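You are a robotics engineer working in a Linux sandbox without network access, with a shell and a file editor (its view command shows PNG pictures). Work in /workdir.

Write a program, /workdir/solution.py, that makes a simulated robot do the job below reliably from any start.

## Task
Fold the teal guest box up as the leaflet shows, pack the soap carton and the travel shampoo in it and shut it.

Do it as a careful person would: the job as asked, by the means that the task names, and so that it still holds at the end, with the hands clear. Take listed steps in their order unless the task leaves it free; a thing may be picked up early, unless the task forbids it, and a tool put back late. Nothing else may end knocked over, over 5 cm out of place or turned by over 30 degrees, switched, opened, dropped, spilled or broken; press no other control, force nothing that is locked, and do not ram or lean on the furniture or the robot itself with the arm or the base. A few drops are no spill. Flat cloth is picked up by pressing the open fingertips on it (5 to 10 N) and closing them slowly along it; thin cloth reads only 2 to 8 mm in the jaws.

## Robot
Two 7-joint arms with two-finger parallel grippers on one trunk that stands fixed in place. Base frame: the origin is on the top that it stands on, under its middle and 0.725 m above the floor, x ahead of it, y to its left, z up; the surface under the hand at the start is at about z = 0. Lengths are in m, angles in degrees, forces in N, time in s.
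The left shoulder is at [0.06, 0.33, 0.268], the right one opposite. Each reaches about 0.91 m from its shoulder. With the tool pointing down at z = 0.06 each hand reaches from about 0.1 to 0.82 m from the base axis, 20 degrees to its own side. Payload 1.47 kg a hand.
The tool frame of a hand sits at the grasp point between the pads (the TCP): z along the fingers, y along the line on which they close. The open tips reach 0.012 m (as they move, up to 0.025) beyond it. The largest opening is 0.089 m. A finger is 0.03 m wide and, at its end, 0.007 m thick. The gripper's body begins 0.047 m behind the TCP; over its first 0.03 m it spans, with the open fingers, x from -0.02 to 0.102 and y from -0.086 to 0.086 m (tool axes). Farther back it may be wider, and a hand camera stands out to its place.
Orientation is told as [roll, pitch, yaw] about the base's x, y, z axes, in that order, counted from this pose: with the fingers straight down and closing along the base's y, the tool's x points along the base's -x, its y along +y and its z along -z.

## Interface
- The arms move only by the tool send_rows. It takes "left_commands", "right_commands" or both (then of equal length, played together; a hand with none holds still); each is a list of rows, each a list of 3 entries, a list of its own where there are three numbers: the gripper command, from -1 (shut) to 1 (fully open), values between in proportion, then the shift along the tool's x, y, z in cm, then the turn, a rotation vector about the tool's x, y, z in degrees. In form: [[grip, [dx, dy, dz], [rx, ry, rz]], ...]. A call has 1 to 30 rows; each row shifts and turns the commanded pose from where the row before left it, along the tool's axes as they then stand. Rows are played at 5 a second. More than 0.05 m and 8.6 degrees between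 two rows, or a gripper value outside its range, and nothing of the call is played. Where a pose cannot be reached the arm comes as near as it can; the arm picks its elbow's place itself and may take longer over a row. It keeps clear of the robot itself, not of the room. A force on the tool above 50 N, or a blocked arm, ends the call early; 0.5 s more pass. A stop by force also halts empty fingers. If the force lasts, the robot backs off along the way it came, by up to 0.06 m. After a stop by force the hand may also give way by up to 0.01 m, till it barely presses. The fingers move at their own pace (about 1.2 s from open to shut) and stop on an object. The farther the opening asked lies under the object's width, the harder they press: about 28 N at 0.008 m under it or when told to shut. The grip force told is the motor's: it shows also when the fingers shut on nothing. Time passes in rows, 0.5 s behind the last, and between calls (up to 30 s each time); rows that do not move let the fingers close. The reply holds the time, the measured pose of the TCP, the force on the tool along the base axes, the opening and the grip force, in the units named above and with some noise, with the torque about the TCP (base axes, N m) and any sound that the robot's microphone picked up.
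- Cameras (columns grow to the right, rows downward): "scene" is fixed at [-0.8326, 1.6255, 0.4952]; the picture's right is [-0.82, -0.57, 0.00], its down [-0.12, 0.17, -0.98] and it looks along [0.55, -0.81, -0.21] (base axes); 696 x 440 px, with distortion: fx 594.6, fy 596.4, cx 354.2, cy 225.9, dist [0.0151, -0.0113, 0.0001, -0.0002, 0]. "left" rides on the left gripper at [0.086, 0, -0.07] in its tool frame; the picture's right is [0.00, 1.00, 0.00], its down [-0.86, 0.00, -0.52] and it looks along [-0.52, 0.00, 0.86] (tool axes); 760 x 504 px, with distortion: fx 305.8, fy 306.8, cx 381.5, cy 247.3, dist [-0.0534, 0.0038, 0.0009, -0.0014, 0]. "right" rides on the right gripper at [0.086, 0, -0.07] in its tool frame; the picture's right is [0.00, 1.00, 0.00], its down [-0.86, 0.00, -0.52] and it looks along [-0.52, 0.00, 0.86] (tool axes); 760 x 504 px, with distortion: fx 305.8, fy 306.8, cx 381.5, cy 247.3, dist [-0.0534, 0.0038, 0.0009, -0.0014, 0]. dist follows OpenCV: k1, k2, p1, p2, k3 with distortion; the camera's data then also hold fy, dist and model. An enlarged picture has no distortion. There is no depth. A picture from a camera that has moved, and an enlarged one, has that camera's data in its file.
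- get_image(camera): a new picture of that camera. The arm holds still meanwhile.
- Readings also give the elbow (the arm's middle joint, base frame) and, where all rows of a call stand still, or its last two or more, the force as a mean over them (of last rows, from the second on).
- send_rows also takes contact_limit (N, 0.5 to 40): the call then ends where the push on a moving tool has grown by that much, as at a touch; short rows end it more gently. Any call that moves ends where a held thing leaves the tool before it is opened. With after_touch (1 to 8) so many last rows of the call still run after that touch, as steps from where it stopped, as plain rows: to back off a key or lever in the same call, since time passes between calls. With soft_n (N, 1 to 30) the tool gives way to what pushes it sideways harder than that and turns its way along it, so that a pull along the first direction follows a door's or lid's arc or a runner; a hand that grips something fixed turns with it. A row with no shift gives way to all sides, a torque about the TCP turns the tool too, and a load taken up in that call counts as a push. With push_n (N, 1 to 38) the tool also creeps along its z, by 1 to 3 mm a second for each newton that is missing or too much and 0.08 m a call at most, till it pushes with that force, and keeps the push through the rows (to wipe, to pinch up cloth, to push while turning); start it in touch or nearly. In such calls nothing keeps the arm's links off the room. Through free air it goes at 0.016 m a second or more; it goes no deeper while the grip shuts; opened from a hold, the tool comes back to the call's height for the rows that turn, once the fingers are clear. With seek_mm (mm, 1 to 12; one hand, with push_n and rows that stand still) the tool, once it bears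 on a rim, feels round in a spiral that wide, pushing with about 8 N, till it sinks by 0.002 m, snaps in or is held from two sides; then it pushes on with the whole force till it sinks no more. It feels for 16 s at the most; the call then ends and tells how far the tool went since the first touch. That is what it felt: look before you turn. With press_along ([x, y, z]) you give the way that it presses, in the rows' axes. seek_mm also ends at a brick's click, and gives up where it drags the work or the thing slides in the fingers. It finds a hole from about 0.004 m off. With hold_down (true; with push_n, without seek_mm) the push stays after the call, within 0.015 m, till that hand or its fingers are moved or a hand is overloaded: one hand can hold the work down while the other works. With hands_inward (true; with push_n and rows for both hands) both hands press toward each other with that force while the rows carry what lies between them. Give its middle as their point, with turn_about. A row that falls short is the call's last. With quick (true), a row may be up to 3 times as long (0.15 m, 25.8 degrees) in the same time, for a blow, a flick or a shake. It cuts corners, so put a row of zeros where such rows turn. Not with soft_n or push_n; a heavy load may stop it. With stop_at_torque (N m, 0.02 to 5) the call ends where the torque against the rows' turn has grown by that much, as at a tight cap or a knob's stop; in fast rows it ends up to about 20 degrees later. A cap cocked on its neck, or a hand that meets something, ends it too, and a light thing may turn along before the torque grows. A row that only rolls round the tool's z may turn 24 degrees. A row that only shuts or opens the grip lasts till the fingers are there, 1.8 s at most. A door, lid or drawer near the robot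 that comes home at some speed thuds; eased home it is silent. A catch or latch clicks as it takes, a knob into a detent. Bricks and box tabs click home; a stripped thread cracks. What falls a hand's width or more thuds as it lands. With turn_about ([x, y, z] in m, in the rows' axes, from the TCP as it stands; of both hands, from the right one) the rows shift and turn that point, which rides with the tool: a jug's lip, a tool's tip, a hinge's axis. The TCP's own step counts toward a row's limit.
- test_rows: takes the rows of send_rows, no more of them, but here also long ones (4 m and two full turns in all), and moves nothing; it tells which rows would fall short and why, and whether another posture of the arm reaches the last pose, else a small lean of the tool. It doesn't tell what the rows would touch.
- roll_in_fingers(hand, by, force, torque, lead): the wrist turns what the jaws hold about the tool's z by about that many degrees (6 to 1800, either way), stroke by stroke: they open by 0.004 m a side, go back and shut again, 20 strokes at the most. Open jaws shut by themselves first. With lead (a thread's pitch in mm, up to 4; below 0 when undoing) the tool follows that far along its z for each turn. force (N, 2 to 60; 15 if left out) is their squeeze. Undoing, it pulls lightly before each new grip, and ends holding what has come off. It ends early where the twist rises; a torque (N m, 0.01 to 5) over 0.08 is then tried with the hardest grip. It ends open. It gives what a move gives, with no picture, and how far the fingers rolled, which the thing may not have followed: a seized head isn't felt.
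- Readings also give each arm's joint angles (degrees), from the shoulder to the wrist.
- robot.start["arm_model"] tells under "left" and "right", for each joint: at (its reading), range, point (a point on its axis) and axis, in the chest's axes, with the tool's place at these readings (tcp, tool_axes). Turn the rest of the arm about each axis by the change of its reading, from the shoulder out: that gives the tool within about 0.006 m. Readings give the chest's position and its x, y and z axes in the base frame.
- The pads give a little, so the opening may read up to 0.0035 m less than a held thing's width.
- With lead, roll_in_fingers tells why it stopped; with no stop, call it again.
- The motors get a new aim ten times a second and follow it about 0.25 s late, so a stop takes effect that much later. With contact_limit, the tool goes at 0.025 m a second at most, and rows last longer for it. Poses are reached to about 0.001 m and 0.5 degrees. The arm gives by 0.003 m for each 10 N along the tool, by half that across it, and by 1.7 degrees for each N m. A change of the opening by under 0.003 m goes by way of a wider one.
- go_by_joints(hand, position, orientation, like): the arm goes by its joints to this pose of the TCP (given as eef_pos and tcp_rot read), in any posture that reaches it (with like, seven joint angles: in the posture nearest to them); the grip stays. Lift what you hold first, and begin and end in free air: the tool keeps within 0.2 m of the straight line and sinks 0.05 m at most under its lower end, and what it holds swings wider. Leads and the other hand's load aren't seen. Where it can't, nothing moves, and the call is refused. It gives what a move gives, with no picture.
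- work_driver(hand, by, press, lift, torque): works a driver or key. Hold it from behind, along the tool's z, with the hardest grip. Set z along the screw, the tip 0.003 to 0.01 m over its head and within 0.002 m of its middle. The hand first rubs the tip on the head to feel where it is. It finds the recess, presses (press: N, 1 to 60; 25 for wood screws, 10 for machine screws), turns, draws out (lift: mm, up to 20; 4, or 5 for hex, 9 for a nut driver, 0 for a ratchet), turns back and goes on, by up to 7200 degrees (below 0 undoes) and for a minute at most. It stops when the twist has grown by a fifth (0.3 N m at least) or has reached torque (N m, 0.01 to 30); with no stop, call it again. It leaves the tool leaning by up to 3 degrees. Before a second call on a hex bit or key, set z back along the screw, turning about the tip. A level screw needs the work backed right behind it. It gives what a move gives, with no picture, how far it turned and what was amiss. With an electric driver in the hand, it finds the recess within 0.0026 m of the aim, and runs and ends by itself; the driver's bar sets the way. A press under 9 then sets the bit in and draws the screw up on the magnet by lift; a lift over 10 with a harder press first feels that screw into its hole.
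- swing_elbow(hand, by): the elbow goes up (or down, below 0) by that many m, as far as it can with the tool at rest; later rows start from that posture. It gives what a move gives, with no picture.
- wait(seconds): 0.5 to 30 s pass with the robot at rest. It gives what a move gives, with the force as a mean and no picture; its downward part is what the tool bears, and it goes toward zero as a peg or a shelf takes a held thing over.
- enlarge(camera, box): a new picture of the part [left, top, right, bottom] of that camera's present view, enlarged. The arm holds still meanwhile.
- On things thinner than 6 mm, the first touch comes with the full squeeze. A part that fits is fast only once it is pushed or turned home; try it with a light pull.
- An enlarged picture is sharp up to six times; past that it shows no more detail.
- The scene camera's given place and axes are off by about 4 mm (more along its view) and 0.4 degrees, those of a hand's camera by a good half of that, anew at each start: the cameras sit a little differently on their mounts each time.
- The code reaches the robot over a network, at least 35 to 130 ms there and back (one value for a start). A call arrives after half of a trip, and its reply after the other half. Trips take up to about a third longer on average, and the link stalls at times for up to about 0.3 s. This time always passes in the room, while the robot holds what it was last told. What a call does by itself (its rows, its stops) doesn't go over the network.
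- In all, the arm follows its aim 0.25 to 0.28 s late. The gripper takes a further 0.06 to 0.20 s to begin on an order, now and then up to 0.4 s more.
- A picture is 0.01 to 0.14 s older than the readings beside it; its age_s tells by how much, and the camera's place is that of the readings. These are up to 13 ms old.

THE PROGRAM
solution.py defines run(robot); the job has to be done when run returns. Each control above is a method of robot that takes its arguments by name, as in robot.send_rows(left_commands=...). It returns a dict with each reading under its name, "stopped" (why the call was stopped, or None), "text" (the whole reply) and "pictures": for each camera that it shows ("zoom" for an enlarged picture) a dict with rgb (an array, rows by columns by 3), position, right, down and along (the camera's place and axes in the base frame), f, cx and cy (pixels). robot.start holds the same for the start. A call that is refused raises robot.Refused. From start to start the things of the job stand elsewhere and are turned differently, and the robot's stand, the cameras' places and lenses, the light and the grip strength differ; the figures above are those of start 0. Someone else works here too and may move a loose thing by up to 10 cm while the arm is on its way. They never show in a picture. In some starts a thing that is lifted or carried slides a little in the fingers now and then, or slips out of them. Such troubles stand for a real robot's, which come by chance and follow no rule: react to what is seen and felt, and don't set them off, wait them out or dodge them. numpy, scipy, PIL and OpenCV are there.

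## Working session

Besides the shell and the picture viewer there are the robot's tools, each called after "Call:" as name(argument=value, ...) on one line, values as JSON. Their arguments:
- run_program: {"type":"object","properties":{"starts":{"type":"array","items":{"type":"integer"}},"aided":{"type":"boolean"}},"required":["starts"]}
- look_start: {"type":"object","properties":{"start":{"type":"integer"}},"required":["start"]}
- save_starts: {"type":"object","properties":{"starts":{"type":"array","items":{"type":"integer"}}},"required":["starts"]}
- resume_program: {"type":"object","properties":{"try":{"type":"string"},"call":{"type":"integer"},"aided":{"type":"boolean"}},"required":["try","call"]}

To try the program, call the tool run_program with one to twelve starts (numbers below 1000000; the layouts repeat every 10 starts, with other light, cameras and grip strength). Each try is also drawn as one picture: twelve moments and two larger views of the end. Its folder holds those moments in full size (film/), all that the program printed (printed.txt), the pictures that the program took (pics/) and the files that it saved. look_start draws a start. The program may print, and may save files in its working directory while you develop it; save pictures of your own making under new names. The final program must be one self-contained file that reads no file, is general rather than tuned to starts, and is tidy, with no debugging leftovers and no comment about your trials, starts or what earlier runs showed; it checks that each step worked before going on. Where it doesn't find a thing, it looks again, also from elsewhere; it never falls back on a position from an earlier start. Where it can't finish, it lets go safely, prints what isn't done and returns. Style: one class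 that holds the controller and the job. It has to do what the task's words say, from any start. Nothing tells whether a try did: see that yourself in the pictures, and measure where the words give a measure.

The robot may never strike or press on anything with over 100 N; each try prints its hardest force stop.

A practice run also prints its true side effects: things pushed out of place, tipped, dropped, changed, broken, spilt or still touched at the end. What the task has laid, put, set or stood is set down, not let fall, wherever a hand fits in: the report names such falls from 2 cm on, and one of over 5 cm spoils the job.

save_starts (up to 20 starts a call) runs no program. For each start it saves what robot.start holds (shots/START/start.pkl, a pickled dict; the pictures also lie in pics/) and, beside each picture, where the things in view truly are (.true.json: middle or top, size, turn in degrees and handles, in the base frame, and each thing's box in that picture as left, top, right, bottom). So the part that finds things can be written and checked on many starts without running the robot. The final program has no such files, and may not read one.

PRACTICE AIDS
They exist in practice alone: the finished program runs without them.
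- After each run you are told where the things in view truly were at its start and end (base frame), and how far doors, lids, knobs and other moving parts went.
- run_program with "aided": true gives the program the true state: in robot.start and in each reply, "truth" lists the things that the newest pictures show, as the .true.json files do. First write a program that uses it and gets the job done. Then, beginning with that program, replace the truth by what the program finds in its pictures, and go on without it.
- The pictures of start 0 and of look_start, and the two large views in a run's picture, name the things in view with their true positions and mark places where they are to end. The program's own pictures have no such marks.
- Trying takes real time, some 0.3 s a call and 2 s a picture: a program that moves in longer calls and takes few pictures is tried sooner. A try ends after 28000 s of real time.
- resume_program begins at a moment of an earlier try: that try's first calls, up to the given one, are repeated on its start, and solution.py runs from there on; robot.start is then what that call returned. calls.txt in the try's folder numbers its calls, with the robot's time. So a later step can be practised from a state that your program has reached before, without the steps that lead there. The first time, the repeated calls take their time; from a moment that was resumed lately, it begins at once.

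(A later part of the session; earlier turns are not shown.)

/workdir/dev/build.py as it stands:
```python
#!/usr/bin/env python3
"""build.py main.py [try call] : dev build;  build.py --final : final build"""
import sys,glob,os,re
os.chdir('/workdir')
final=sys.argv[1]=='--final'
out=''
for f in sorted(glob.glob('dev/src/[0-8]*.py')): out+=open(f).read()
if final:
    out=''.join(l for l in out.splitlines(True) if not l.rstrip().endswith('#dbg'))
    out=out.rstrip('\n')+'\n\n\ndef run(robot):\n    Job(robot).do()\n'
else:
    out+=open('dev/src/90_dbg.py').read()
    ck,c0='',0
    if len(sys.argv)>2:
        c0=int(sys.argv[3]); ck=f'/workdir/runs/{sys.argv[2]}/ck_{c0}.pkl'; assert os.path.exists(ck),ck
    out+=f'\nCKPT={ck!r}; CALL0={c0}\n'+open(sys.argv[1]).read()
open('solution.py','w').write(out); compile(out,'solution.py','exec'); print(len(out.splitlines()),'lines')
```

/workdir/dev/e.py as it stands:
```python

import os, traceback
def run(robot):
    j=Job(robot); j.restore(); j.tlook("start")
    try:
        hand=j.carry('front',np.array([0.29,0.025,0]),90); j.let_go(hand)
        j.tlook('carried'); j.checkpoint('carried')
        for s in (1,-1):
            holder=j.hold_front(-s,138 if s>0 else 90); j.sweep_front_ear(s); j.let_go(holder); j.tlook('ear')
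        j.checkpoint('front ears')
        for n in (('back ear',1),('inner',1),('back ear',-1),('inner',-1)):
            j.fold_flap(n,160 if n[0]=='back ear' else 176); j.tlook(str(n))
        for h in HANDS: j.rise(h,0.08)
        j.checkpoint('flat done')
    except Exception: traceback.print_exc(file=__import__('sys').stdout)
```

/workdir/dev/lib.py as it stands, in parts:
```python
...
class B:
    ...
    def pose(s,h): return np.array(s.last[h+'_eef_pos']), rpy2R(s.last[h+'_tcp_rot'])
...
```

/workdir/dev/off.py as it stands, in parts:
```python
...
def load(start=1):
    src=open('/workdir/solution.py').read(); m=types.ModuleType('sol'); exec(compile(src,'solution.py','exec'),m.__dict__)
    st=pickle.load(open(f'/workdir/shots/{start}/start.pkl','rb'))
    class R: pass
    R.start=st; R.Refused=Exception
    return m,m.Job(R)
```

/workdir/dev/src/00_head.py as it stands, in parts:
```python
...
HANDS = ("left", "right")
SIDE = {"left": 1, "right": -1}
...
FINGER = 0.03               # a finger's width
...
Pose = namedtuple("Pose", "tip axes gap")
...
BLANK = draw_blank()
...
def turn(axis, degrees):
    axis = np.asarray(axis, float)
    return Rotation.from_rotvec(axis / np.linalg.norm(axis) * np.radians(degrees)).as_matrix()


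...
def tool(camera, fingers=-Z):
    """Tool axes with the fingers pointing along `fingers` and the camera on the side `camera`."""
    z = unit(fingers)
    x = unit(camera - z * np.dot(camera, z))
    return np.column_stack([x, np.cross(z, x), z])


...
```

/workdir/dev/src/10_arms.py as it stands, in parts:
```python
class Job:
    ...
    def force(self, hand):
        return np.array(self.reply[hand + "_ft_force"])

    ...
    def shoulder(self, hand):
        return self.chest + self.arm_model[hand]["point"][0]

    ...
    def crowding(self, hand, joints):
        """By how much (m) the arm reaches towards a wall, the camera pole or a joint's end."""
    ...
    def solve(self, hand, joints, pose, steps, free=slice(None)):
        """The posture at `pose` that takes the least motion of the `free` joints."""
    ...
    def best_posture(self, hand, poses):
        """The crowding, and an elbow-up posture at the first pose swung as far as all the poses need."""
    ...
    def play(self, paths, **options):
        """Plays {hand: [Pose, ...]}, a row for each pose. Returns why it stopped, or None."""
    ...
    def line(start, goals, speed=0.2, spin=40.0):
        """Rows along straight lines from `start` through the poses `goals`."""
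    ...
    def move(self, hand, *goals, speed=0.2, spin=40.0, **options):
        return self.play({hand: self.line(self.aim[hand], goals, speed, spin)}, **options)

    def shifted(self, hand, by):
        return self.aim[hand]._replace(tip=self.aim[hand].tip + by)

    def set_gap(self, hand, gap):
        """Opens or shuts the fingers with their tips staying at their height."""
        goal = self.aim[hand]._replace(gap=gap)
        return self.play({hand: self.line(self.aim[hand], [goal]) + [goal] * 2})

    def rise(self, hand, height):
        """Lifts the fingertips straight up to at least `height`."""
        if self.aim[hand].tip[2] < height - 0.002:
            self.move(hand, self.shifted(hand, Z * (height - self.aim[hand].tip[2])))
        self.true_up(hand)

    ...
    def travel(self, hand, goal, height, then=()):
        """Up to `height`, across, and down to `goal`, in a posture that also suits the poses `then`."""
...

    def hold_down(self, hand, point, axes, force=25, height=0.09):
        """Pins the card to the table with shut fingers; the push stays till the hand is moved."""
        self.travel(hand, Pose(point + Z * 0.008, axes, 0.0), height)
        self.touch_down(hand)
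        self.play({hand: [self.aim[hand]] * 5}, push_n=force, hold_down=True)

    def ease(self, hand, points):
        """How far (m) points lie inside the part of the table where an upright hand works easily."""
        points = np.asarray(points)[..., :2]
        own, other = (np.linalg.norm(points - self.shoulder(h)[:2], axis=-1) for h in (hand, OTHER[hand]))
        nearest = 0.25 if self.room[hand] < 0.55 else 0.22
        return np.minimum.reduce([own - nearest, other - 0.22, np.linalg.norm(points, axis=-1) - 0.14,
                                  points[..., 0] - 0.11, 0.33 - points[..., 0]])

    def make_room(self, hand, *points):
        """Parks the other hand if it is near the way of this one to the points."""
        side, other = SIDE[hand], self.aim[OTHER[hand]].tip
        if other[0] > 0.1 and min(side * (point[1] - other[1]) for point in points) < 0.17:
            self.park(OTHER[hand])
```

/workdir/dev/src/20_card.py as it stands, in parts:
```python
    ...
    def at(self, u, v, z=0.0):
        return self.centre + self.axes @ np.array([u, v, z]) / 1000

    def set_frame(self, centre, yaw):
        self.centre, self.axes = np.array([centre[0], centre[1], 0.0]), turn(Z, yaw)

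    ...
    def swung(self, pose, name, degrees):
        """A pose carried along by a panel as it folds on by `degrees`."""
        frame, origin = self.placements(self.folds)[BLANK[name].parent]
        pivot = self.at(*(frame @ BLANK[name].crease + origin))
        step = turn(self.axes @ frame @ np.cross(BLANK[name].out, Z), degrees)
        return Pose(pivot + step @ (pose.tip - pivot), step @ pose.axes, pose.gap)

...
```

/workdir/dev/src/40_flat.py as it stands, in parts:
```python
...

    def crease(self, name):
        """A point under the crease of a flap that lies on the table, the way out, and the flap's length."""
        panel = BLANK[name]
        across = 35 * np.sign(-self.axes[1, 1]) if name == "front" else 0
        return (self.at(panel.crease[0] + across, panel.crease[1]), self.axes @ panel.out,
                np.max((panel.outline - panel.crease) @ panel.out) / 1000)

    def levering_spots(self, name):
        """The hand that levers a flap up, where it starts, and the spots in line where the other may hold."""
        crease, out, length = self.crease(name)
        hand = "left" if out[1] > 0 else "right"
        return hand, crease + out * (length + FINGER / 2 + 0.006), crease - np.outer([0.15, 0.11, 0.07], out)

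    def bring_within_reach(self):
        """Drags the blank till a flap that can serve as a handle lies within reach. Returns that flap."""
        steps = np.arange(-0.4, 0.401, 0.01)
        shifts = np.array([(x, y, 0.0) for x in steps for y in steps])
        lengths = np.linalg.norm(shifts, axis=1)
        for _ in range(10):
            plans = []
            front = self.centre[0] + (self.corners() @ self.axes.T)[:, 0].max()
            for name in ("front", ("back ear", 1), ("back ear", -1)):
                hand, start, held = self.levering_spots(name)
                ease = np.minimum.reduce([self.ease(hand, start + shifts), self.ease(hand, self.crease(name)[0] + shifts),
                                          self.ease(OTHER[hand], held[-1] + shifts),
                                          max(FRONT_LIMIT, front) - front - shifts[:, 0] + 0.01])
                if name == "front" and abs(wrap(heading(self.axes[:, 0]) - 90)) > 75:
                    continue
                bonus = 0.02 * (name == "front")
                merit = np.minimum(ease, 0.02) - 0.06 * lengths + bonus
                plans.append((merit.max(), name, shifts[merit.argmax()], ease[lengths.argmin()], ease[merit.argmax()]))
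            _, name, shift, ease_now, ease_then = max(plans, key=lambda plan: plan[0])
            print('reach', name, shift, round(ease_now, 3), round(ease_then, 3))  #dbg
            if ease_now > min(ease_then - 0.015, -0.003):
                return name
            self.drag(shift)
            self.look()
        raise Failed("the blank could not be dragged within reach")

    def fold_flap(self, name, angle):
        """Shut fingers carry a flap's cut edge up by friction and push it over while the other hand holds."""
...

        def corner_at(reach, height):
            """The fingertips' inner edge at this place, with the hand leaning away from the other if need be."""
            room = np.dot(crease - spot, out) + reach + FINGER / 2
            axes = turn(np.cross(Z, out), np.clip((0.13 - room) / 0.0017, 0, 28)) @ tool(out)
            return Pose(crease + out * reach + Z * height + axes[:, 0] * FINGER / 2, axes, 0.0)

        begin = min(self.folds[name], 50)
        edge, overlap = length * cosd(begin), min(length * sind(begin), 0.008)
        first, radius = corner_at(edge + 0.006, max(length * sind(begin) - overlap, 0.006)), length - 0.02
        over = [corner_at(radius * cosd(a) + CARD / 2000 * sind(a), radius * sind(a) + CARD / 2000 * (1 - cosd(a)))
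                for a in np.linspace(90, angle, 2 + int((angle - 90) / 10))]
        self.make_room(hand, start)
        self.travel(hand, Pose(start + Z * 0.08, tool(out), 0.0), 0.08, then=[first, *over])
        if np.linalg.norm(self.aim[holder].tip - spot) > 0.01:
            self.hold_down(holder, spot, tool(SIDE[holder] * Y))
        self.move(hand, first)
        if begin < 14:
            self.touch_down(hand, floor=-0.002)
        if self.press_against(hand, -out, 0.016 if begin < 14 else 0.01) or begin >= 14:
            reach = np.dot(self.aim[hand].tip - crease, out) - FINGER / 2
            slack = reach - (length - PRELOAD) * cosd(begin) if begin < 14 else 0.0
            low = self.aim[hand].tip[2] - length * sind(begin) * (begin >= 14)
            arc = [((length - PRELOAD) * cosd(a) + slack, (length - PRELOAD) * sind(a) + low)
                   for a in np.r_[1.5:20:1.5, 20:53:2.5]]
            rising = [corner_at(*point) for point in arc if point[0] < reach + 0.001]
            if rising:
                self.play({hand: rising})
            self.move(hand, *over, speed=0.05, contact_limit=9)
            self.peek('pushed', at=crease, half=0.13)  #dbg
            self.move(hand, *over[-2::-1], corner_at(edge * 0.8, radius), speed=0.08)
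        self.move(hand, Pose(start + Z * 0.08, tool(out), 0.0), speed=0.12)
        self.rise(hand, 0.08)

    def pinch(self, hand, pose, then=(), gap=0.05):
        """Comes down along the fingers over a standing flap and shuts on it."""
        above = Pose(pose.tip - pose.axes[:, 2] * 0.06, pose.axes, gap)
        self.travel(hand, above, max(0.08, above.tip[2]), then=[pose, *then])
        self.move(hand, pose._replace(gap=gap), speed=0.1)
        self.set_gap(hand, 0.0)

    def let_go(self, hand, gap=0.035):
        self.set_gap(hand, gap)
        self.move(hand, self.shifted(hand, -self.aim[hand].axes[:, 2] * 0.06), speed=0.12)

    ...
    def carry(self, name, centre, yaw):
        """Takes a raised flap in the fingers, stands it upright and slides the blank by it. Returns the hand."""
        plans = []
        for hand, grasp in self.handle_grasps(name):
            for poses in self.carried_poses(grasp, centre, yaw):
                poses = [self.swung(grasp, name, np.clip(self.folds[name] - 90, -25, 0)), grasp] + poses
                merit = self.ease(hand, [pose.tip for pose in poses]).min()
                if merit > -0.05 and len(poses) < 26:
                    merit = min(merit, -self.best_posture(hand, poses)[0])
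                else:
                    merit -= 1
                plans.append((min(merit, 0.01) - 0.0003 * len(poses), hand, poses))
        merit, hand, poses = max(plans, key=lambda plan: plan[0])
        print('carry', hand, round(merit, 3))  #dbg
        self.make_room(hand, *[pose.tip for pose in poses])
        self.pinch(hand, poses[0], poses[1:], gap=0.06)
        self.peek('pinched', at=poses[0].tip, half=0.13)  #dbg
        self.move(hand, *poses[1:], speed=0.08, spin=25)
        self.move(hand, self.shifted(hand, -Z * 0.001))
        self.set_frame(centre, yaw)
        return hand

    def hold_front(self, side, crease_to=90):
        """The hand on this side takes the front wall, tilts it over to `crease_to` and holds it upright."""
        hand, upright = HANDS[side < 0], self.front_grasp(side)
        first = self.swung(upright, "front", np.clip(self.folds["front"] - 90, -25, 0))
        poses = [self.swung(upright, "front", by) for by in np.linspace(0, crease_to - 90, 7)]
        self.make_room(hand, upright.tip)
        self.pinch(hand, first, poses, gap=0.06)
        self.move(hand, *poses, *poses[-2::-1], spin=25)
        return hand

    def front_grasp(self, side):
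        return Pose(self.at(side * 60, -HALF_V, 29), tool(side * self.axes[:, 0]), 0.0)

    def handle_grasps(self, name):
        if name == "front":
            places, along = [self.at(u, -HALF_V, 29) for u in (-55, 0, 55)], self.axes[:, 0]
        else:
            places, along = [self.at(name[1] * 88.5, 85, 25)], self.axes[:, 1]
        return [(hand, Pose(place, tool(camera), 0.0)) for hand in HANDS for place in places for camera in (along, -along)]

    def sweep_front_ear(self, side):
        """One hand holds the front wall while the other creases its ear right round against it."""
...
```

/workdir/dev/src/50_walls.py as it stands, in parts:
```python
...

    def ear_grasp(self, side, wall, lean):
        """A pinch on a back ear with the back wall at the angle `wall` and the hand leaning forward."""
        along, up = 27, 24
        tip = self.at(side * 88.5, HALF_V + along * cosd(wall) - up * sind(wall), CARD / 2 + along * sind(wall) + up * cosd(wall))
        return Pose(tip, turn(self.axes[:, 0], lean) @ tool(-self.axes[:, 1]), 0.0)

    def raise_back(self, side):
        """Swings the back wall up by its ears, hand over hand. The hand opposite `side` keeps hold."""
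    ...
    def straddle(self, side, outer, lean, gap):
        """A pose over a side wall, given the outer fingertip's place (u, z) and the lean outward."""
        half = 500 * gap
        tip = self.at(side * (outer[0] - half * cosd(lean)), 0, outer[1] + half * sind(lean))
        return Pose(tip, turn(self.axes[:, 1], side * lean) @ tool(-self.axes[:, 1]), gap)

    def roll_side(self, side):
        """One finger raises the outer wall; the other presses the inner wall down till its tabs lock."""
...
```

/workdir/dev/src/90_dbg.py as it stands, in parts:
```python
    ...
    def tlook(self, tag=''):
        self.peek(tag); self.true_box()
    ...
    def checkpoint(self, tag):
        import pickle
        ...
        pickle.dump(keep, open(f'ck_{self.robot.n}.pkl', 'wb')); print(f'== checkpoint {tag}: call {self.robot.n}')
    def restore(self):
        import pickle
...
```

View /workdir/runs/026_start1/sheet0.png

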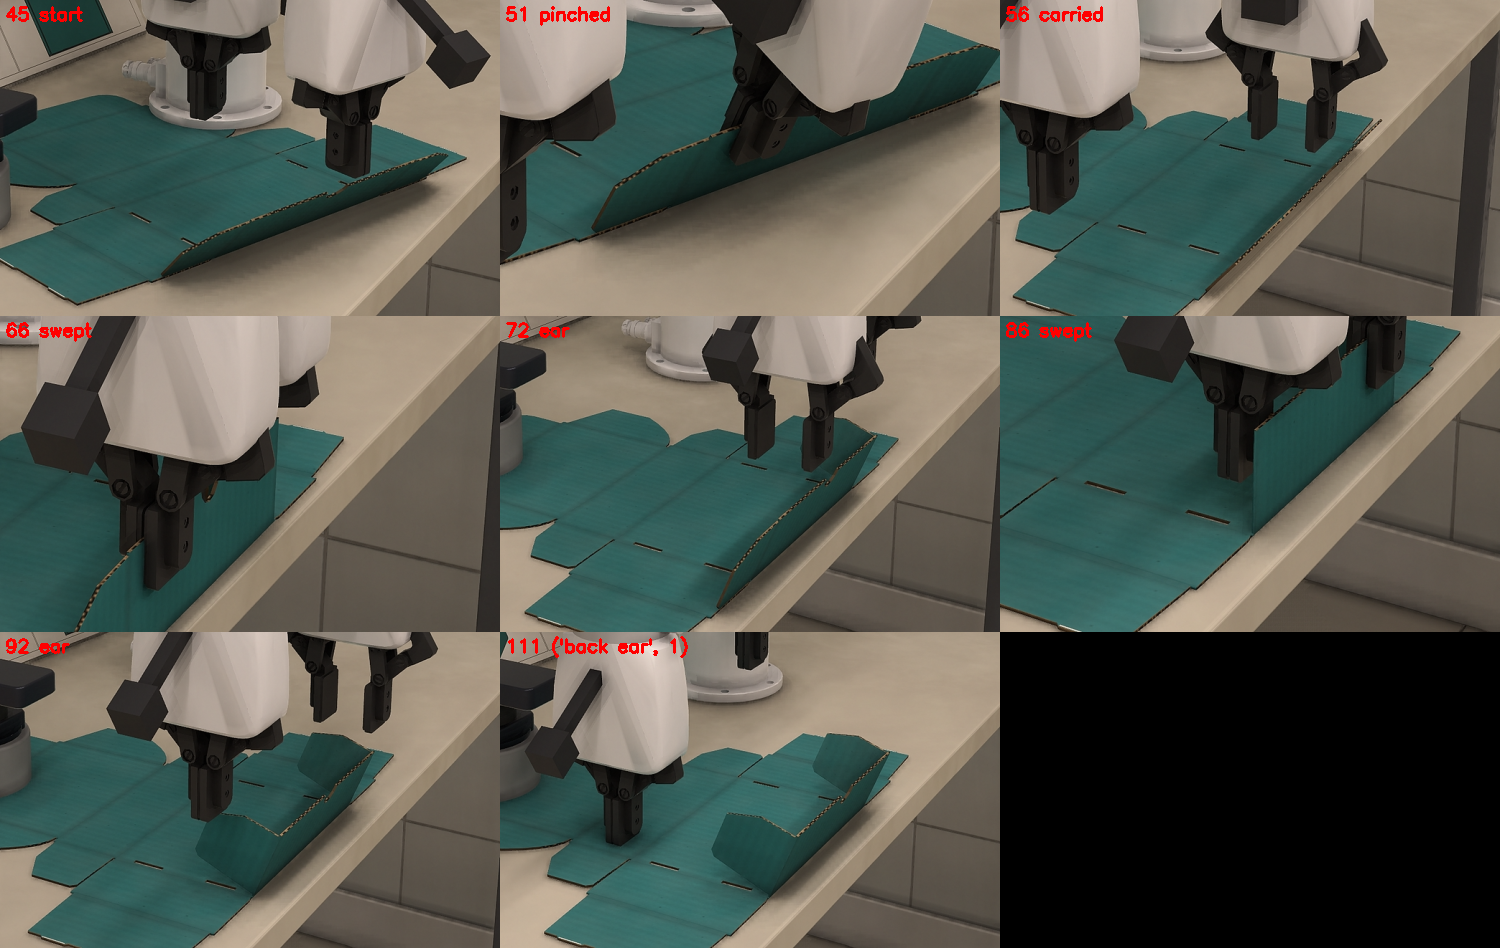

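```bash
cd /workdir && python3 - <<'EOF'
p='dev/src/40_flat.py'; s=open(p).read()
s=s.replace('''    def let_go(self, hand, gap=0.035):
        self.set_gap(hand, gap)
''','''        self.move(hand, self.shifted(hand, np.clip(self.force(hand)[2] * 0.0003, 0.0, 0.005) * Z))

    def let_go(self, hand, gap=0.035, flap=None):
        """Opens and draws back. An upright `flap` is first led back towards its resting angle."""
        if flap:
            self.move(hand, self.swung(self.aim[hand], flap, np.clip(self.folds[flap] - 90, -25, 0)), spin=25)
        self.set_gap(hand, gap)
''').replace('''        self.set_gap(hand, 0.0)

        self.move(hand, self.shifted(hand, np.clip''','''        self.set_gap(hand, 0.0)
        self.move(hand, self.shifted(hand, np.clip''')
s=s.replace('''        self.move(hand, *poses, *poses[-2::-1], spin=25)
        return hand
''','''        poses = [self.swung(self.aim[hand], "front", 90 - max(self.folds["front"], 65) + by) for by in np.linspace(0, crease_to - 90, 7)]
        self.move(hand, *poses, *poses[-1:] * 3, *poses[-2::-1], spin=25)
        self.folds["front"] = max(self.folds["front"], 0.6 * (crease_to - 12))
        return hand
''')
s=s.replace('''        self.move(hand, *poses[1:], speed=0.08, spin=25)
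        self.move(hand, self.shifted(hand, -Z * 0.001))
''','''        raised = Z * (self.aim[hand].tip[2] - poses[0].tip[2])
        self.move(hand, *[pose._replace(tip=pose.tip + raised) for pose in poses[1:]], speed=0.08, spin=25)
        self.move(hand, self.shifted(hand, -Z * 0.001))
''')
# lean along the crease near the arm's own base
s=s.replace('''        def corner_at(reach, height):''','''        away = np.cross(Z, out) * np.sign(np.dot(np.cross(Z, out), start - self.shoulder(hand)))
        upright = turn(np.cross(Z, away), np.clip(-400 * self.ease(hand, start), 0, 12)) @ tool(out)

        def corner_at(reach, height):''')
s=s.replace("np.clip((0.13 - room) / 0.0017, 0, 28)) @ tool(out)","np.clip((0.13 - room) / 0.0017, 0, 28)) @ upright")
s=s.replace("self.travel(hand, Pose(start + Z * 0.08, tool(out), 0.0), 0.08, then=[first, *over])","self.travel(hand, Pose(start + Z * 0.08, upright, 0.0), 0.08, then=[first, *over])")
s=s.replace("self.move(hand, Pose(start + Z * 0.08, tool(out), 0.0), speed=0.12)","self.move(hand, Pose(start + Z * 0.08, upright, 0.0), speed=0.12)")
open(p,'w').write(s)
p='dev/src/10_arms.py'; s=open(p).read()
s=s.replace("force=25, height=0.09","force=18, height=0.09")
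s=s.replace('''        self.play({hand: [self.aim[hand]] * 5}, push_n=force, hold_down=True)
''','''        for _ in range(3):
            if not self.play({hand: [self.aim[hand]] * 5}, push_n=force, hold_down=True):
                break
''')
open(p,'w').write(s)
EOF
cat dev/off.py; cat > /tmp/t1.py <<'EOF'
import sys; sys.path.insert(0,'/workdir/dev')
from off import load
import numpy as np
np.set_printoptions(precision=3,suppress=True,linewidth=200)
for st in (1,5):
    m,j=load(st); L=max(j.room,key=j.room.get); ls=m.SIDE[L]
    j.set_frame([0.29,0.025*ls],90); j.folds['front']=48
    for side in (1,-1):
        hand=m.HANDS[side<0]; up=j.front_grasp(side)
        for to in (90,125,138):
            first=j.swung(up,'front',-25); poses=[j.swung(up,'front',b) for b in np.linspace(0,to-90,7)]
            path=[first]+j.line(first,poses+poses[::-1])
            c,q=j.best_posture(hand,path)
            worst=None
            qq=q; mx=None
            for p in path:
                qq=j.solve(hand,qq,p,2); cc=j.crowding(hand,qq); mx=cc if mx is None else np.maximum(mx,cc)
            print(st,L,hand,to,round(c,3),q.round(),qq.round(),mx[:8],mx[8:].max().round(3))
EOF
python3 dev/build.py dev/e.py 025_start1 44; python3 /tmp/t1.py
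```

```text
import pickle,sys,types,os,numpy as np
def load(start=1):
    src=open('/workdir/solution.py').read(); m=types.ModuleType('sol'); exec(compile(src,'solution.py','exec'),m.__dict__)
    st=pickle.load(open(f'/workdir/shots/{start}/start.pkl','rb'))
    class R: pass
    R.start=st; R.Refused=Exception
    return m,m.Job(R)
832 lines
1 left left 90 -0.058 [ 32.  19.   0. 124.  15.  60. 112.] [ 40.   2.   0. 148.  -0.  30. 130.] [-0.3335 -0.3561 -0.376  -0.2083 -0.2376 -0.2015 -0.2382 -0.2564] -0.058
1 left left 125 -0.007 [-25.  35.  60. 124. -18.  60. 138.] [-27.   6.  66. 148. -11.  30. 138.] [-0.2511 -0.2958 -0.1746 -0.0422 -0.1363 -0.0599 -0.1148 -0.1528] -0.007
1 left left 138 0.028 [-25.  35.  60. 124. -18.  60. 138.] [-27.   6.  66. 148. -11.  30. 138.] [-0.2511 -0.2958 -0.0367  0.0283 -0.1287 -0.0482 -0.0836 -0.1243] 0.02
1 left right 90 -0.055 [ 37.  23.   0. 118.  17.  61. 116.] [ 47.   8.  -2. 141.   0.  32. 135.] [-0.0552 -0.0665 -0.3837 -0.2072 -0.2281 -0.1884 -0.2239 -0.2458] -0.071
1 left right 125 -0.03 [ 78.  31. -45. 116.  38.  70. 100.] [101.  13. -54. 140.  20.  33. 121.] [-0.0878 -0.0853 -0.1578 -0.038  -0.1218 -0.0437 -0.0789 -0.1099] -0.03
1 left right 138 0.024 [ 78.  31. -45. 116.  38.  70. 100.] [100.  13. -53. 140.  19.  33. 122.] [-0.0861 -0.0843 -0.0294  0.0237 -0.1181 -0.0379 -0.0533 -0.0803] -0.002
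5 right left 90 -0.055 [ 37.  23.   0. 118.  17.  61. 116.] [ 48.   8.  -2. 141.   0.  32. 135.] [-0.0553 -0.0665 -0.3836 -0.2071 -0.2281 -0.1884 -0.2239 -0.2458] -0.071
5 right left 125 -0.03 [ 78.  31. -45. 116.  38.  70. 100.] [101.  13. -54. 140.  20.  33. 121.] [-0.088  -0.0855 -0.1576 -0.038  -0.1217 -0.0435 -0.0788 -0.1098] -0.03
5 right left 138 0.024 [ 78.  31. -45. 116.  38.  70. 100.] [100.  13. -53. 140.  19.  33. 122.] [-0.0864 -0.0844 -0.0292  0.0237 -0.118  -0.0377 -0.0532 -0.0802] -0.003
5 right right 90 -0.058 [ 32.  19.   0. 124.  15.  60. 112.] [ 40.   2.   0. 148.  -0.  30. 130.] [-0.3335 -0.3563 -0.3759 -0.2082 -0.2375 -0.2015 -0.2382 -0.2564] -0.058
5 right right 125 -0.007 [-25.  35.  60. 124. -18.  60. 137.] [-27.   6.  66. 148. -11.  30. 138.] [-0.2511 -0.2959 -0.1746 -0.0424 -0.1361 -0.0599 -0.1147 -0.1525] -0.007
5 right right 138 0.028 [-25.  35.  60. 124. -18.  60. 137.] [-27.   6.  66. 148. -11.  30. 138.] [-0.2511 -0.2959 -0.0369  0.0281 -0.1286 -0.0482 -0.0835 -0.1241] 0.019
```

```bash
cd /workdir && python3 - <<'EOF'
p='dev/src/40_flat.py'; s=open(p).read()
a=s.index('    def crease(self'); b=s.index('    def bring_within_reach')
s=s[:a]+'''    def crease(self, name):
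        """A point under the crease of a flap that lies on the table, the way out, and the flap's length."""
        panel = BLANK[name]
        out = self.axes @ panel.out
        beside_notch = (-20 if out[1] > 0 else 20) * (name == "front")
        return (self.at(panel.crease[0] + beside_notch, panel.crease[1]), out,
                np.max((panel.outline - panel.crease) @ panel.out) / 1000)

    def levering_spots(self, name):
        """The hand that levers a flap up, where it starts, and the spots in line where the other may hold."""
        crease, out, length = self.crease(name)
        hand = "left" if out[1] > 0 else "right"
        return hand, crease + out * (length + FINGER / 2 + 0.006), crease - np.outer([0.15, 0.11, 0.07], out)

'''+s[b:]
s=s.replace('''        self.make_room(hand, start)
        self.travel(hand, Pose(start + Z * 0.08, upright''','''        if name == "front":
            over[1:] = [pose._replace(tip=pose.tip + SIDE[hand] * 0.098 * self.axes[:, 0]) for pose in over]
        self.make_room(hand, start)
        self.travel(hand, Pose(start + Z * 0.08, upright''')
s=s.replace("self.move(hand, *over, speed=0.05, contact_limit=9)","self.move(hand, *over, over[-1], over[-1], speed=0.05)")
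a=s.index('    def hold_front(self'); b=s.index('    def front_grasp(self')
s=s[:a]+'''    def hold_front(self, side):
        """The hand on this side takes the front wall and holds it upright."""
        hand, upright = HANDS[side < 0], self.front_grasp(side)
        lean = np.clip(self.folds["front"] - 90, -25, 0)
        self.make_room(hand, upright.tip)
        self.pinch(hand, self.swung(upright, "front", lean), [upright])
        self.move(hand, self.swung(self.aim[hand], "front", -lean), spin=25)
        return hand

'''+s[b:]
open(p,'w').write(s)
EOF
cat > dev/e.py <<'EOF'

import os, traceback
def run(robot):
    j=Job(robot); j.restore(); j.tlook("start")
    try:
        j.bring_within_reach()
        j.fold_flap('front',137); j.tlook('front'); assert j.folds['front']>35
        for h in HANDS: j.rise(h,0.08)
        j.checkpoint('front')
        hand=j.carry('front',np.array([0.29,0.025,0]),90); j.let_go(hand,0.05,'front')
        j.tlook('carried'); j.checkpoint('carried')
        for s in (1,-1):
            holder=j.hold_front(-s); j.sweep_front_ear(s); j.let_go(holder,0.04,'front'); j.tlook('ear')
        j.checkpoint('front ears')
        for n in (('back ear',1),('inner',1),('back ear',-1),('inner',-1)):
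            j.fold_flap(n,160 if n[0]=='back ear' else 176); j.tlook(str(n))
        for h in HANDS: j.rise(h,0.08)
        j.checkpoint('flat done')
    except Exception: traceback.print_exc(file=__import__('sys').stdout)
EOF
python3 dev/build.py dev/e.py 022_start1 20
```

```text
836 lines
```

Call:
resume_program(try="022_start1", call=20, aided=true)

```text
start 1: the program ran to its end; ended at 326 s after 169 calls; force stops 2, the hardest at 52 N; side effects: none; picture: runs/027_start1/film.png
truly, at the start (base frame, m): teal guest box middle [0.199, 0.208, 0.001], turned 73.0 degrees; soap carton middle [0.16, -0.071, 0.012], turned 161.0 degrees; teal guest box inside top [0.195, 0.209, 0.002], turned 73.0 degrees; travel shampoo middle [0.102, 0.669, 0.011], turned 112.0 degrees; teal guest box front wall middle [0.282, 0.182, 0.001], turned to 0.0 degrees (shut 90.0, open 0.0); teal guest box left front ear middle [0.246, 0.074, 0.001], turned to -0.0 degrees (shut 90.0, open 0.0); teal guest box right front ear middle [0.315, 0.292, 0.001], turned to -0.0 degrees (shut 90.0, open 0.0); teal guest box left outer wall middle [0.163, 0.094, 0.001], turned to -0.0 degrees (shut 90.0, open 0.0); teal guest box left wall top middle [0.153, 0.064, 0.001], turned to 0.0 degrees (shut 90.0, open 0.0); teal guest box left inner wall middle [0.144, 0.034, 0.001], turned to 0.0 degrees (shut 90.0, open 0.0); teal guest box right outer wall middle [0.234, 0.323, 0.001], turned to -0.0 degrees (shut 90.0, open 0.0); teal guest box right wall top middle [0.244, 0.353, 0.001], turned to 0.0 degrees (shut 90.0, open 0.0)
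truly, at the end (base frame, m): teal guest box middle [0.294, 0.032, 0.001], turned 90.0 degrees; soap carton middle [0.269, -0.346, 0.012], turned 90.0 degrees; teal guest box inside top [0.29, 0.032, 0.002], turned 90.0 degrees; travel shampoo middle [0.102, 0.669, 0.011], turned 112.0 degrees; teal guest box front wall middle [0.361, 0.032, 0.028], turned to 71.7 degrees (shut 90.0, open 0.0); teal guest box left inner wall middle [0.294, -0.12, 0.03], turned to 85.3 degrees (shut 90.0, open 0.0); teal guest box left front ear middle [0.336, -0.056, 0.035], turned to 91.9 degrees (shut 90.0, open 0.0); teal guest box right front ear middle [0.337, 0.119, 0.035], turned to 92.7 degrees (shut 90.0, open 0.0); teal guest box left wall top middle [0.294, -0.12, 0.001], turned to 7.7 degrees (shut 90.0, open 0.0); teal guest box back wall middle [0.206, 0.032, 0.001], turned to 0.0 degrees (shut 90.0, open 0.0); teal guest box left back ear middle [0.208, -0.058, 0.027], turned to 86.4 degrees (shut 90.0, open 0.0); teal guest box right back ear middle [0.208, 0.12, 0.027], turned to 90.3 degrees (shut 90.0, open 0.0); teal guest box left outer wall middle [0.294, -0.088, 0.001], turned to 0.0 degrees (shut 90.0, open 0.0); teal guest box right outer wall middle [0.294, 0.152, 0.001], turned to 0.3 degrees (shut 90.0, open 0.0); teal guest box right inner wall middle [0.294, 0.186, 0.03], turned to 83.5 degrees (shut 90.0, open 0.0); teal guest box right wall top middle [0.294, 0.183, 0.002], turned to 4.7 degrees (shut 90.0, open 0.0)
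truly, parts that move: teal guest box front wall turns from 90 (shut) to 0 (open) degrees: 0 at the start, 0 to 136.7 on the way, 71.7 at the end; teal guest box left front ear turns from 90 (shut) to 0 (open) degrees: -0 at the start, -0 to 169.3 on the way, 91.9 at the end; teal guest box right front ear turns from 90 (shut) to 0 (open) degrees: -0 at the start, -0 to 167.6 on the way, 92.7 at the end; teal guest box left outer wall turns from 90 (shut) to 0 (open) degrees: -0 at the start, -0 to 0.2 on the way, 0 at the end; teal guest box left wall top turns from 90 (shut) to 0 (open) degrees: 0 at the start, 0 to 20.9 on the way, 7.7 at the end; teal guest box left inner wall turns from 90 (shut) to 0 (open) degrees: 0 at the start, 0 to 155.8 on the way, 85.3 at the end; teal guest box right outer wall turns from 90 (shut) to 0 (open) degrees: -0 at the start, -0.1 to 0.3 on the way, 0.3 at the end; teal guest box right wall top turns from 90 (shut) to 0 (open) degrees: 0 at the start, 0 to 17.2 on the way, 4.7 at the end
> pushed: box=[0.166, 0.086, 0.001] yaw=69.0 tilt=0 FW=137
   <52> front: box=[0.166, 0.086, 0.001] yaw=69.0 tilt=0 FW=72
== checkpoint front: call 54
carry left -0.02
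   <62> pinched: box=[0.166, 0.086, 0.001] yaw=69.0 tilt=0 FW=72
   <68> carried: box=[0.29, 0.025, 0.001] yaw=90.0 tilt=0 FW=72
== checkpoint carried: call 68
   <79> swept: box=[0.29, 0.026, 0.001] yaw=90.0 tilt=0 FW=90 RFE=168
   <86> ear: box=[0.289, 0.025, 0.001] yaw=90.0 tilt=0 FW=72 RFE=93
   <100> swept: box=[0.288, 0.025, 0.001] yaw=90.0 tilt=0 FW=90 LFE=169 RFE=93
[103 181s] rise<sweep_front_ear r p=[ 0.327 -0.103  0.082] b=[-127.5  -38.3   82.1] e=[ 0.6 -0.   2.1]/0 F=[0.2, 0.1, 0.9] w=0.1 CROWD0=0.013 j=[-11   6 129] 
[104 182s] by_joints<true_up<rise r p=[ 0.327 -0.103  0.079] b=[-127.8  -37.6   79.4] e=[-0.1 -0.3 -0.6]/0 F=[0.1, 0.1, -0.9] w=0.1 CROWD0=0.012 j=[-11   6 129] 
   <108> ear: box=[0.288, 0.024, 0.001] yaw=90.0 tilt=0 FW=72 LFE=92 RFE=93
== checkpoint front ears: call 108
[111 192s] rise<travel<hold_down r p=[ 0.326 -0.103  0.09 ] b=[-127.1  -38.4   90.3] e=[-0.3 -0.6  0.3]/0 F=[-0.4, -0.1, 0.2] w=0.1 CROWD0=0.017 j=[-13   6 129] 
   <123> pushed: box=[0.29, 0.029, 0.001] yaw=90.0 tilt=0 LFE=92 RBE=163 RFE=93
   <127> ('back ear', 1): box=[0.29, 0.029, 0.001] yaw=90.0 tilt=0 LFE=92 RBE=90
[133 231s] hold_down<fold_flap r p=[0.291 0.034 0.002] b=[ 5.2 -0.6  1.7] e=[ 0.6  1.6 -0.3]/0 F=[-0.1, 0.6, 0.7] w=0.1 j=[ 21  45 168] row 3 (right hand): the force on the tool passed its limit at 50 N 
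   <144> pushed: box=[0.293, 0.034, 0.001] yaw=90.0 tilt=0 FW=72 LFE=92 RBE=90 RFE=93 RIW=156 RWT=17
   <148> ('inner', 1): box=[0.293, 0.034, 0.001] yaw=90.0 tilt=0 FW=72 LFE=92 RBE=90 RFE=93 RIW=84 RWT=5
   <164> pushed: box=[0.293, 0.033, 0.001] yaw=90.0 tilt=0 LBE=162 RBE=90 RFE=93 RIW=84 RWT=5
[166 290s] fold_flap r p=[ 0.21  -0.128  0.08 ] b=[-162.4   82.6   79.9] e=[-0.6  1.6 -0.1]/0 F=[-0.3, 0.5, 0.0] w=0.1 CROWD0=0.023 j=[-42  40 118] 
[167 291s] by_joints<true_up<rise r p=[ 0.211 -0.13   0.08 ] b=[-163.7   82.    79.7] e=[-0.   0.3 -0.3]/0 F=[-0.2, -0.4, 0.5] w=0.1 CROWD0=0.022 j=[-42  40 118] 
   <168> ('back ear', -1): box=[0.293, 0.032, 0.001] yaw=90.0 tilt=0 LBE=86 RBE=90 RFE=93 RIW=84 RWT=5
   <184> pushed: box=[0.294, 0.032, 0.001] yaw=90.0 tilt=0 FW=72 LBE=86 LFE=92 LIW=156 LWT=21 RBE=90 RFE=93 RIW=84 RWT=5
   <187> ('inner', -1): box=[0.294, 0.032, 0.001] yaw=90.0 tilt=0 FW=72 LBE=86 LFE=92 LIW=85 LWT=8 RBE=90 RFE=93 RIW=84 RWT=5
== checkpoint flat done: call 189
```

View /workdir/runs/027_start1/sheet1.png

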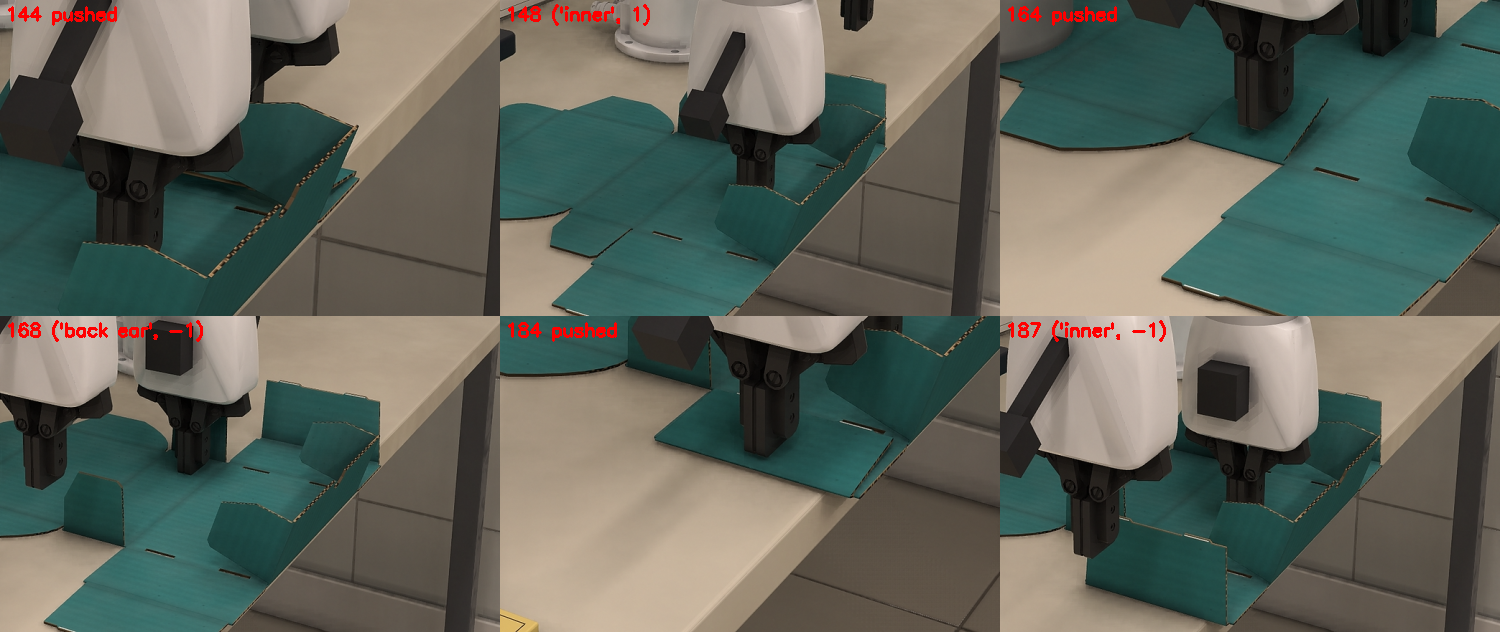

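```bash
cd /workdir && grep -n "hold_down\|force on" runs/027_start1/log.txt | cut -c1-230 | sed 's/p=\[[^]]*\] //' | tail -22
```

```text
14:[34 64s] travel<hold_down<fold_flap l b=[19.  11.8  8.3] e=[-0.4 -0.9  0.3]/0 F=[-0.1, 0.1, -0.1] w=0.1 j=[-22  45 132] 
15:[35 66s] touch_down<hold_down<fold_flap l b=[19.7 10.4  1.8] e=[ 1.1 -0.8  4.8]/0 F=[0.4, 0.3, 0.9] w=0.1 j=[-20  46 132] row 4 (left hand): touch
16:[36 67s] hold_down<fold_flap l b=[19.7 10.4  1.4] e=[ 1.1 -0.8 -0.4]/0 F=[-3.4, 6.7, 19.3] w=0.1 j=[-19  46 132] 
91:[111 192s] rise<travel<hold_down r b=[-127.1  -38.4   90.3] e=[-0.3 -0.6  0.3]/0 F=[-0.4, -0.1, 0.2] w=0.1 CROWD0=0.017 j=[-13   6 129] 
92:[112 194s] by_joints<travel<hold_down r b=[-61.3  81.8  90. ] e=[0.2 0.2 0. ]/0 F=[0.2, -0.3, 0.6] w=0.1 j=[-24  46 135] 
93:[113 196s] travel<hold_down<fold_flap r b=[-59.5  81.7   8.4] e=[0.3 2.  0.4]/0 F=[-0.1, 0.1, -0.4] w=0.1 j=[ -3  58 149] 
94:[114 197s] touch_down<hold_down<fold_flap r b=[-60.6  82.7   1.6] e=[-0.7  0.9  4.6]/0 F=[0.0, -0.2, 0.1] w=0.1 j=[ -1  58 152] row 4 (right hand): touch
95:[115 198s] hold_down<fold_flap r b=[-58.6  81.3   1.9] e=[0.7 2.9 0.3]/0 F=[-0.1, -0.2, 4.6] w=0.1 j=[  0  59 154] row 3 (right hand): the force on the tool passed its limit at 52 N 
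96:[116 200s] hold_down<fold_flap r b=[-57.   80.2   1.3] e=[ 1.   1.6 -0.6]/0 F=[-3.9, -8.3, 26.1] w=0.1 j=[  1  59 156] 
109:[129 226s] rise<travel<hold_down r b=[-65.   83.4  85.3] e=[-1.2 -3.  -4.7]/0 F=[1.0, -0.3, 0.5] w=0.1 j=[-24  50 134] 
111:[131 228s] travel<hold_down<fold_flap r b=[ 2.3 -0.5  9.1] e=[ 0.5 -1.3  1.1]/0 F=[0.4, -0.5, 0.5] w=0.1 j=[ 20  46 167] 
112:[132 230s] touch_down<hold_down<fold_flap r b=[ 3.8 -0.9  2. ] e=[0.9 0.2 5. ]/0 F=[0.1, -0.5, 0.5] w=0.1 j=[ 21  45 168] row 4 (right hand): touch
113:[133 231s] hold_down<fold_flap r b=[ 5.2 -0.6  1.7] e=[ 0.6  1.6 -0.3]/0 F=[-0.1, 0.6, 0.7] w=0.1 j=[ 21  45 168] row 3 (right hand): the force on the tool passed its limit at 50 N 
114:[134 233s] hold_down<fold_flap r b=[ 5.6 -0.9  1.4] e=[ 0.3  0.4 -0.3]/0 F=[-5.3, -5.0, 17.6] w=0.1 j=[ 21  44 168] 
132:[152 262s] rise<travel<hold_down l b=[226.9   3.9  90.1] e=[-0.9  0.4  0.1]/0 F=[-0.5, -0.7, 0.1] w=0.1 j=[-42  20  94] 
133:[153 265s] travel<hold_down<fold_flap l b=[60.5 80.8  9. ] e=[ 1.2 -1.   1. ]/0 F=[1.1, 0.1, 0.0] w=0.1 j=[-16  57 125] 
134:[154 266s] touch_down<hold_down<fold_flap l b=[61.4 81.2  1.7] e=[ 0.8 -0.1  4.7]/0 F=[-1.0, -0.2, 0.6] w=0.1 j=[-14  59 126] row 4 (left hand): touch
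135:[155 268s] hold_down<fold_flap l b=[61.2 81.1  1.3] e=[ 0.9 -0.3 -0.4]/0 F=[-3.4, 6.1, 19.6] w=0.1 j=[-14  59 126] 
150:[170 294s] rise<travel<hold_down l b=[64.8 80.3 84.9] e=[ 0.8  1.6 -5.1]/0 F=[0.3, 1.2, 0.4] w=0.1 j=[-37  45 122] 
152:[172 297s] travel<hold_down<fold_flap l b=[-2.7  2.1  8.1] e=[-2.1  0.9  0.1]/0 F=[0.2, -0.3, -0.4] w=0.1 j=[ 12  55 158] 
153:[173 298s] touch_down<hold_down<fold_flap l b=[-3.1  0.8  2. ] e=[-0.8  0.5  5. ]/0 F=[0.1, -1.0, 0.8] w=0.1 j=[ 13  53 160] row 4 (left hand): touch
154:[174 300s] hold_down<fold_flap l b=[-3.4  0.5  1.6] e=[-0.5  0.2 -0.4]/0 F=[-3.4, 4.9, 17.0] w=0.1 j=[ 13  52 160] 
```

```bash
cd /workdir && python3 - <<'EOF'
p='dev/src/50_walls.py'; s=open(p).read()
s=s.replace('''    def ear_grasp(self''','''    def lift_side(self, side):
        """Creases an outer wall by its standing inner wall, so that a finger can get under it later."""
        hand, name = HANDS[side < 0], ("outer", side)
        flat = Pose(self.at(side * 153.6, 0, 30), tool(-self.axes[:, 1]), 0.0)
        grasp = self.swung(flat, name, self.folds[name])
        steps = np.r_[np.linspace(0, 50 - self.folds[name], 7), 50 - self.folds[name], 22 - self.folds[name]]
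        self.make_room(hand, self.at(0, 0))
        self.pinch(hand, grasp, [self.swung(grasp, name, by) for by in steps], gap=0.04)
        self.move(hand, *[self.swung(self.aim[hand], name, by) for by in steps], spin=25)
        self.let_go(hand)

    def ear_grasp(self''')
open(p,'w').write(s)
EOF
cat > dev/e.py <<'EOF'

import os, traceback
def run(robot):
    j=Job(robot); j.restore(); j.tlook("start")
    try:
        for s in (-1,1):
            j.lift_side(s); j.tlook('lifted')
        j.checkpoint('sides lifted')
        j.raise_back(1); j.tlook('back up'); j.checkpoint('back up')
        j.roll_side(1); j.tlook('rolled'); j.checkpoint('rolled')
    except Exception: traceback.print_exc(file=__import__('sys').stdout)
EOF
python3 dev/build.py dev/e.py 027_start1 189
cat > /tmp/t1.py <<'EOF'
import sys; sys.path.insert(0,'/workdir/dev')
from off import load
import numpy as np
np.set_printoptions(precision=3,suppress=True,linewidth=200)
m,j=load(1); j.set_frame([0.29,0.025],90)
def rep(tag,hand,poses):
    path=[poses[0]]+j.line(poses[0],poses[1:]); c,q=j.best_posture(hand,path); qq=q; mx=None
    for p in path:
        qq=j.solve(hand,qq,p,2); cc=j.crowding(hand,qq); mx=cc if mx is None else np.maximum(mx,cc)
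    print(tag,hand,round(c,3),q.round(),qq.round(),mx.argmax())
for side in (1,-1):
    hand=m.HANDS[side<0]
    flat=m.Pose(j.at(side*153.6,0,30),m.tool(-j.axes[:,1]),0.0)
    rep('lift',hand,[j.swung(flat,('outer',side),b) for b in np.linspace(0,50,7)])
    rep('lower',hand,[j.ear_grasp(side,w,w-15) for w in range(0,46,5)])
    rep('upper',hand,[j.ear_grasp(side,w,w-70) for w in range(45,91,5)])
    rep('roll',hand,[j.straddle(side,(172,85),15,.089),j.straddle(side,(160,3),15,.089),j.straddle(side,(92,47),28,.089),j.straddle(side,(92,41),0,.039),j.straddle(side,(92,22),0,.014)])
EOF
python3 /tmp/t1.py
```

```text
839 lines
lift left -0.018 [ 33. -17.   0. 168.   0.  29.  33.] [ 41.  21.  20. 123. -28.  86.  77.] 11
lower left -0.005 [ 73. -22. -15. 174. -45.  26. 100.] [106.   6. -68. 146.  27.  60.  17.] 11
upper left -0.005 [ 61. -23.   0. 174. -55.  27. 111.] [ 89.  -1. -50. 150.  16.  47.  27.] 11
roll left -0.014 [ 31. -31.   0. 169.  22.  36.  13.] [ 32.  -7.  12. 160.   3.  27.  41.] 11
lift right -0.008 [ 16. -12.  28. 162.  11.  29.  33.] [ 29.  32.  38. 112. -33.  95.  85.] 0
lower right -0.005 [ 41. -14.  28. 167. -22.  21.  89.] [ 48.   7.  -4. 140.  24.  58.  26.] 0
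upper right -0.009 [ 25. -18.  46. 167. -33.  20. 101.] [ 40.   5.   5. 144.  19.  48.  31.] 0
roll right -0.012 [  4. -28.  38. 162.  47.  40.   4.] [-13.  -1.  63. 153.   1.  28.  49.] 0
```

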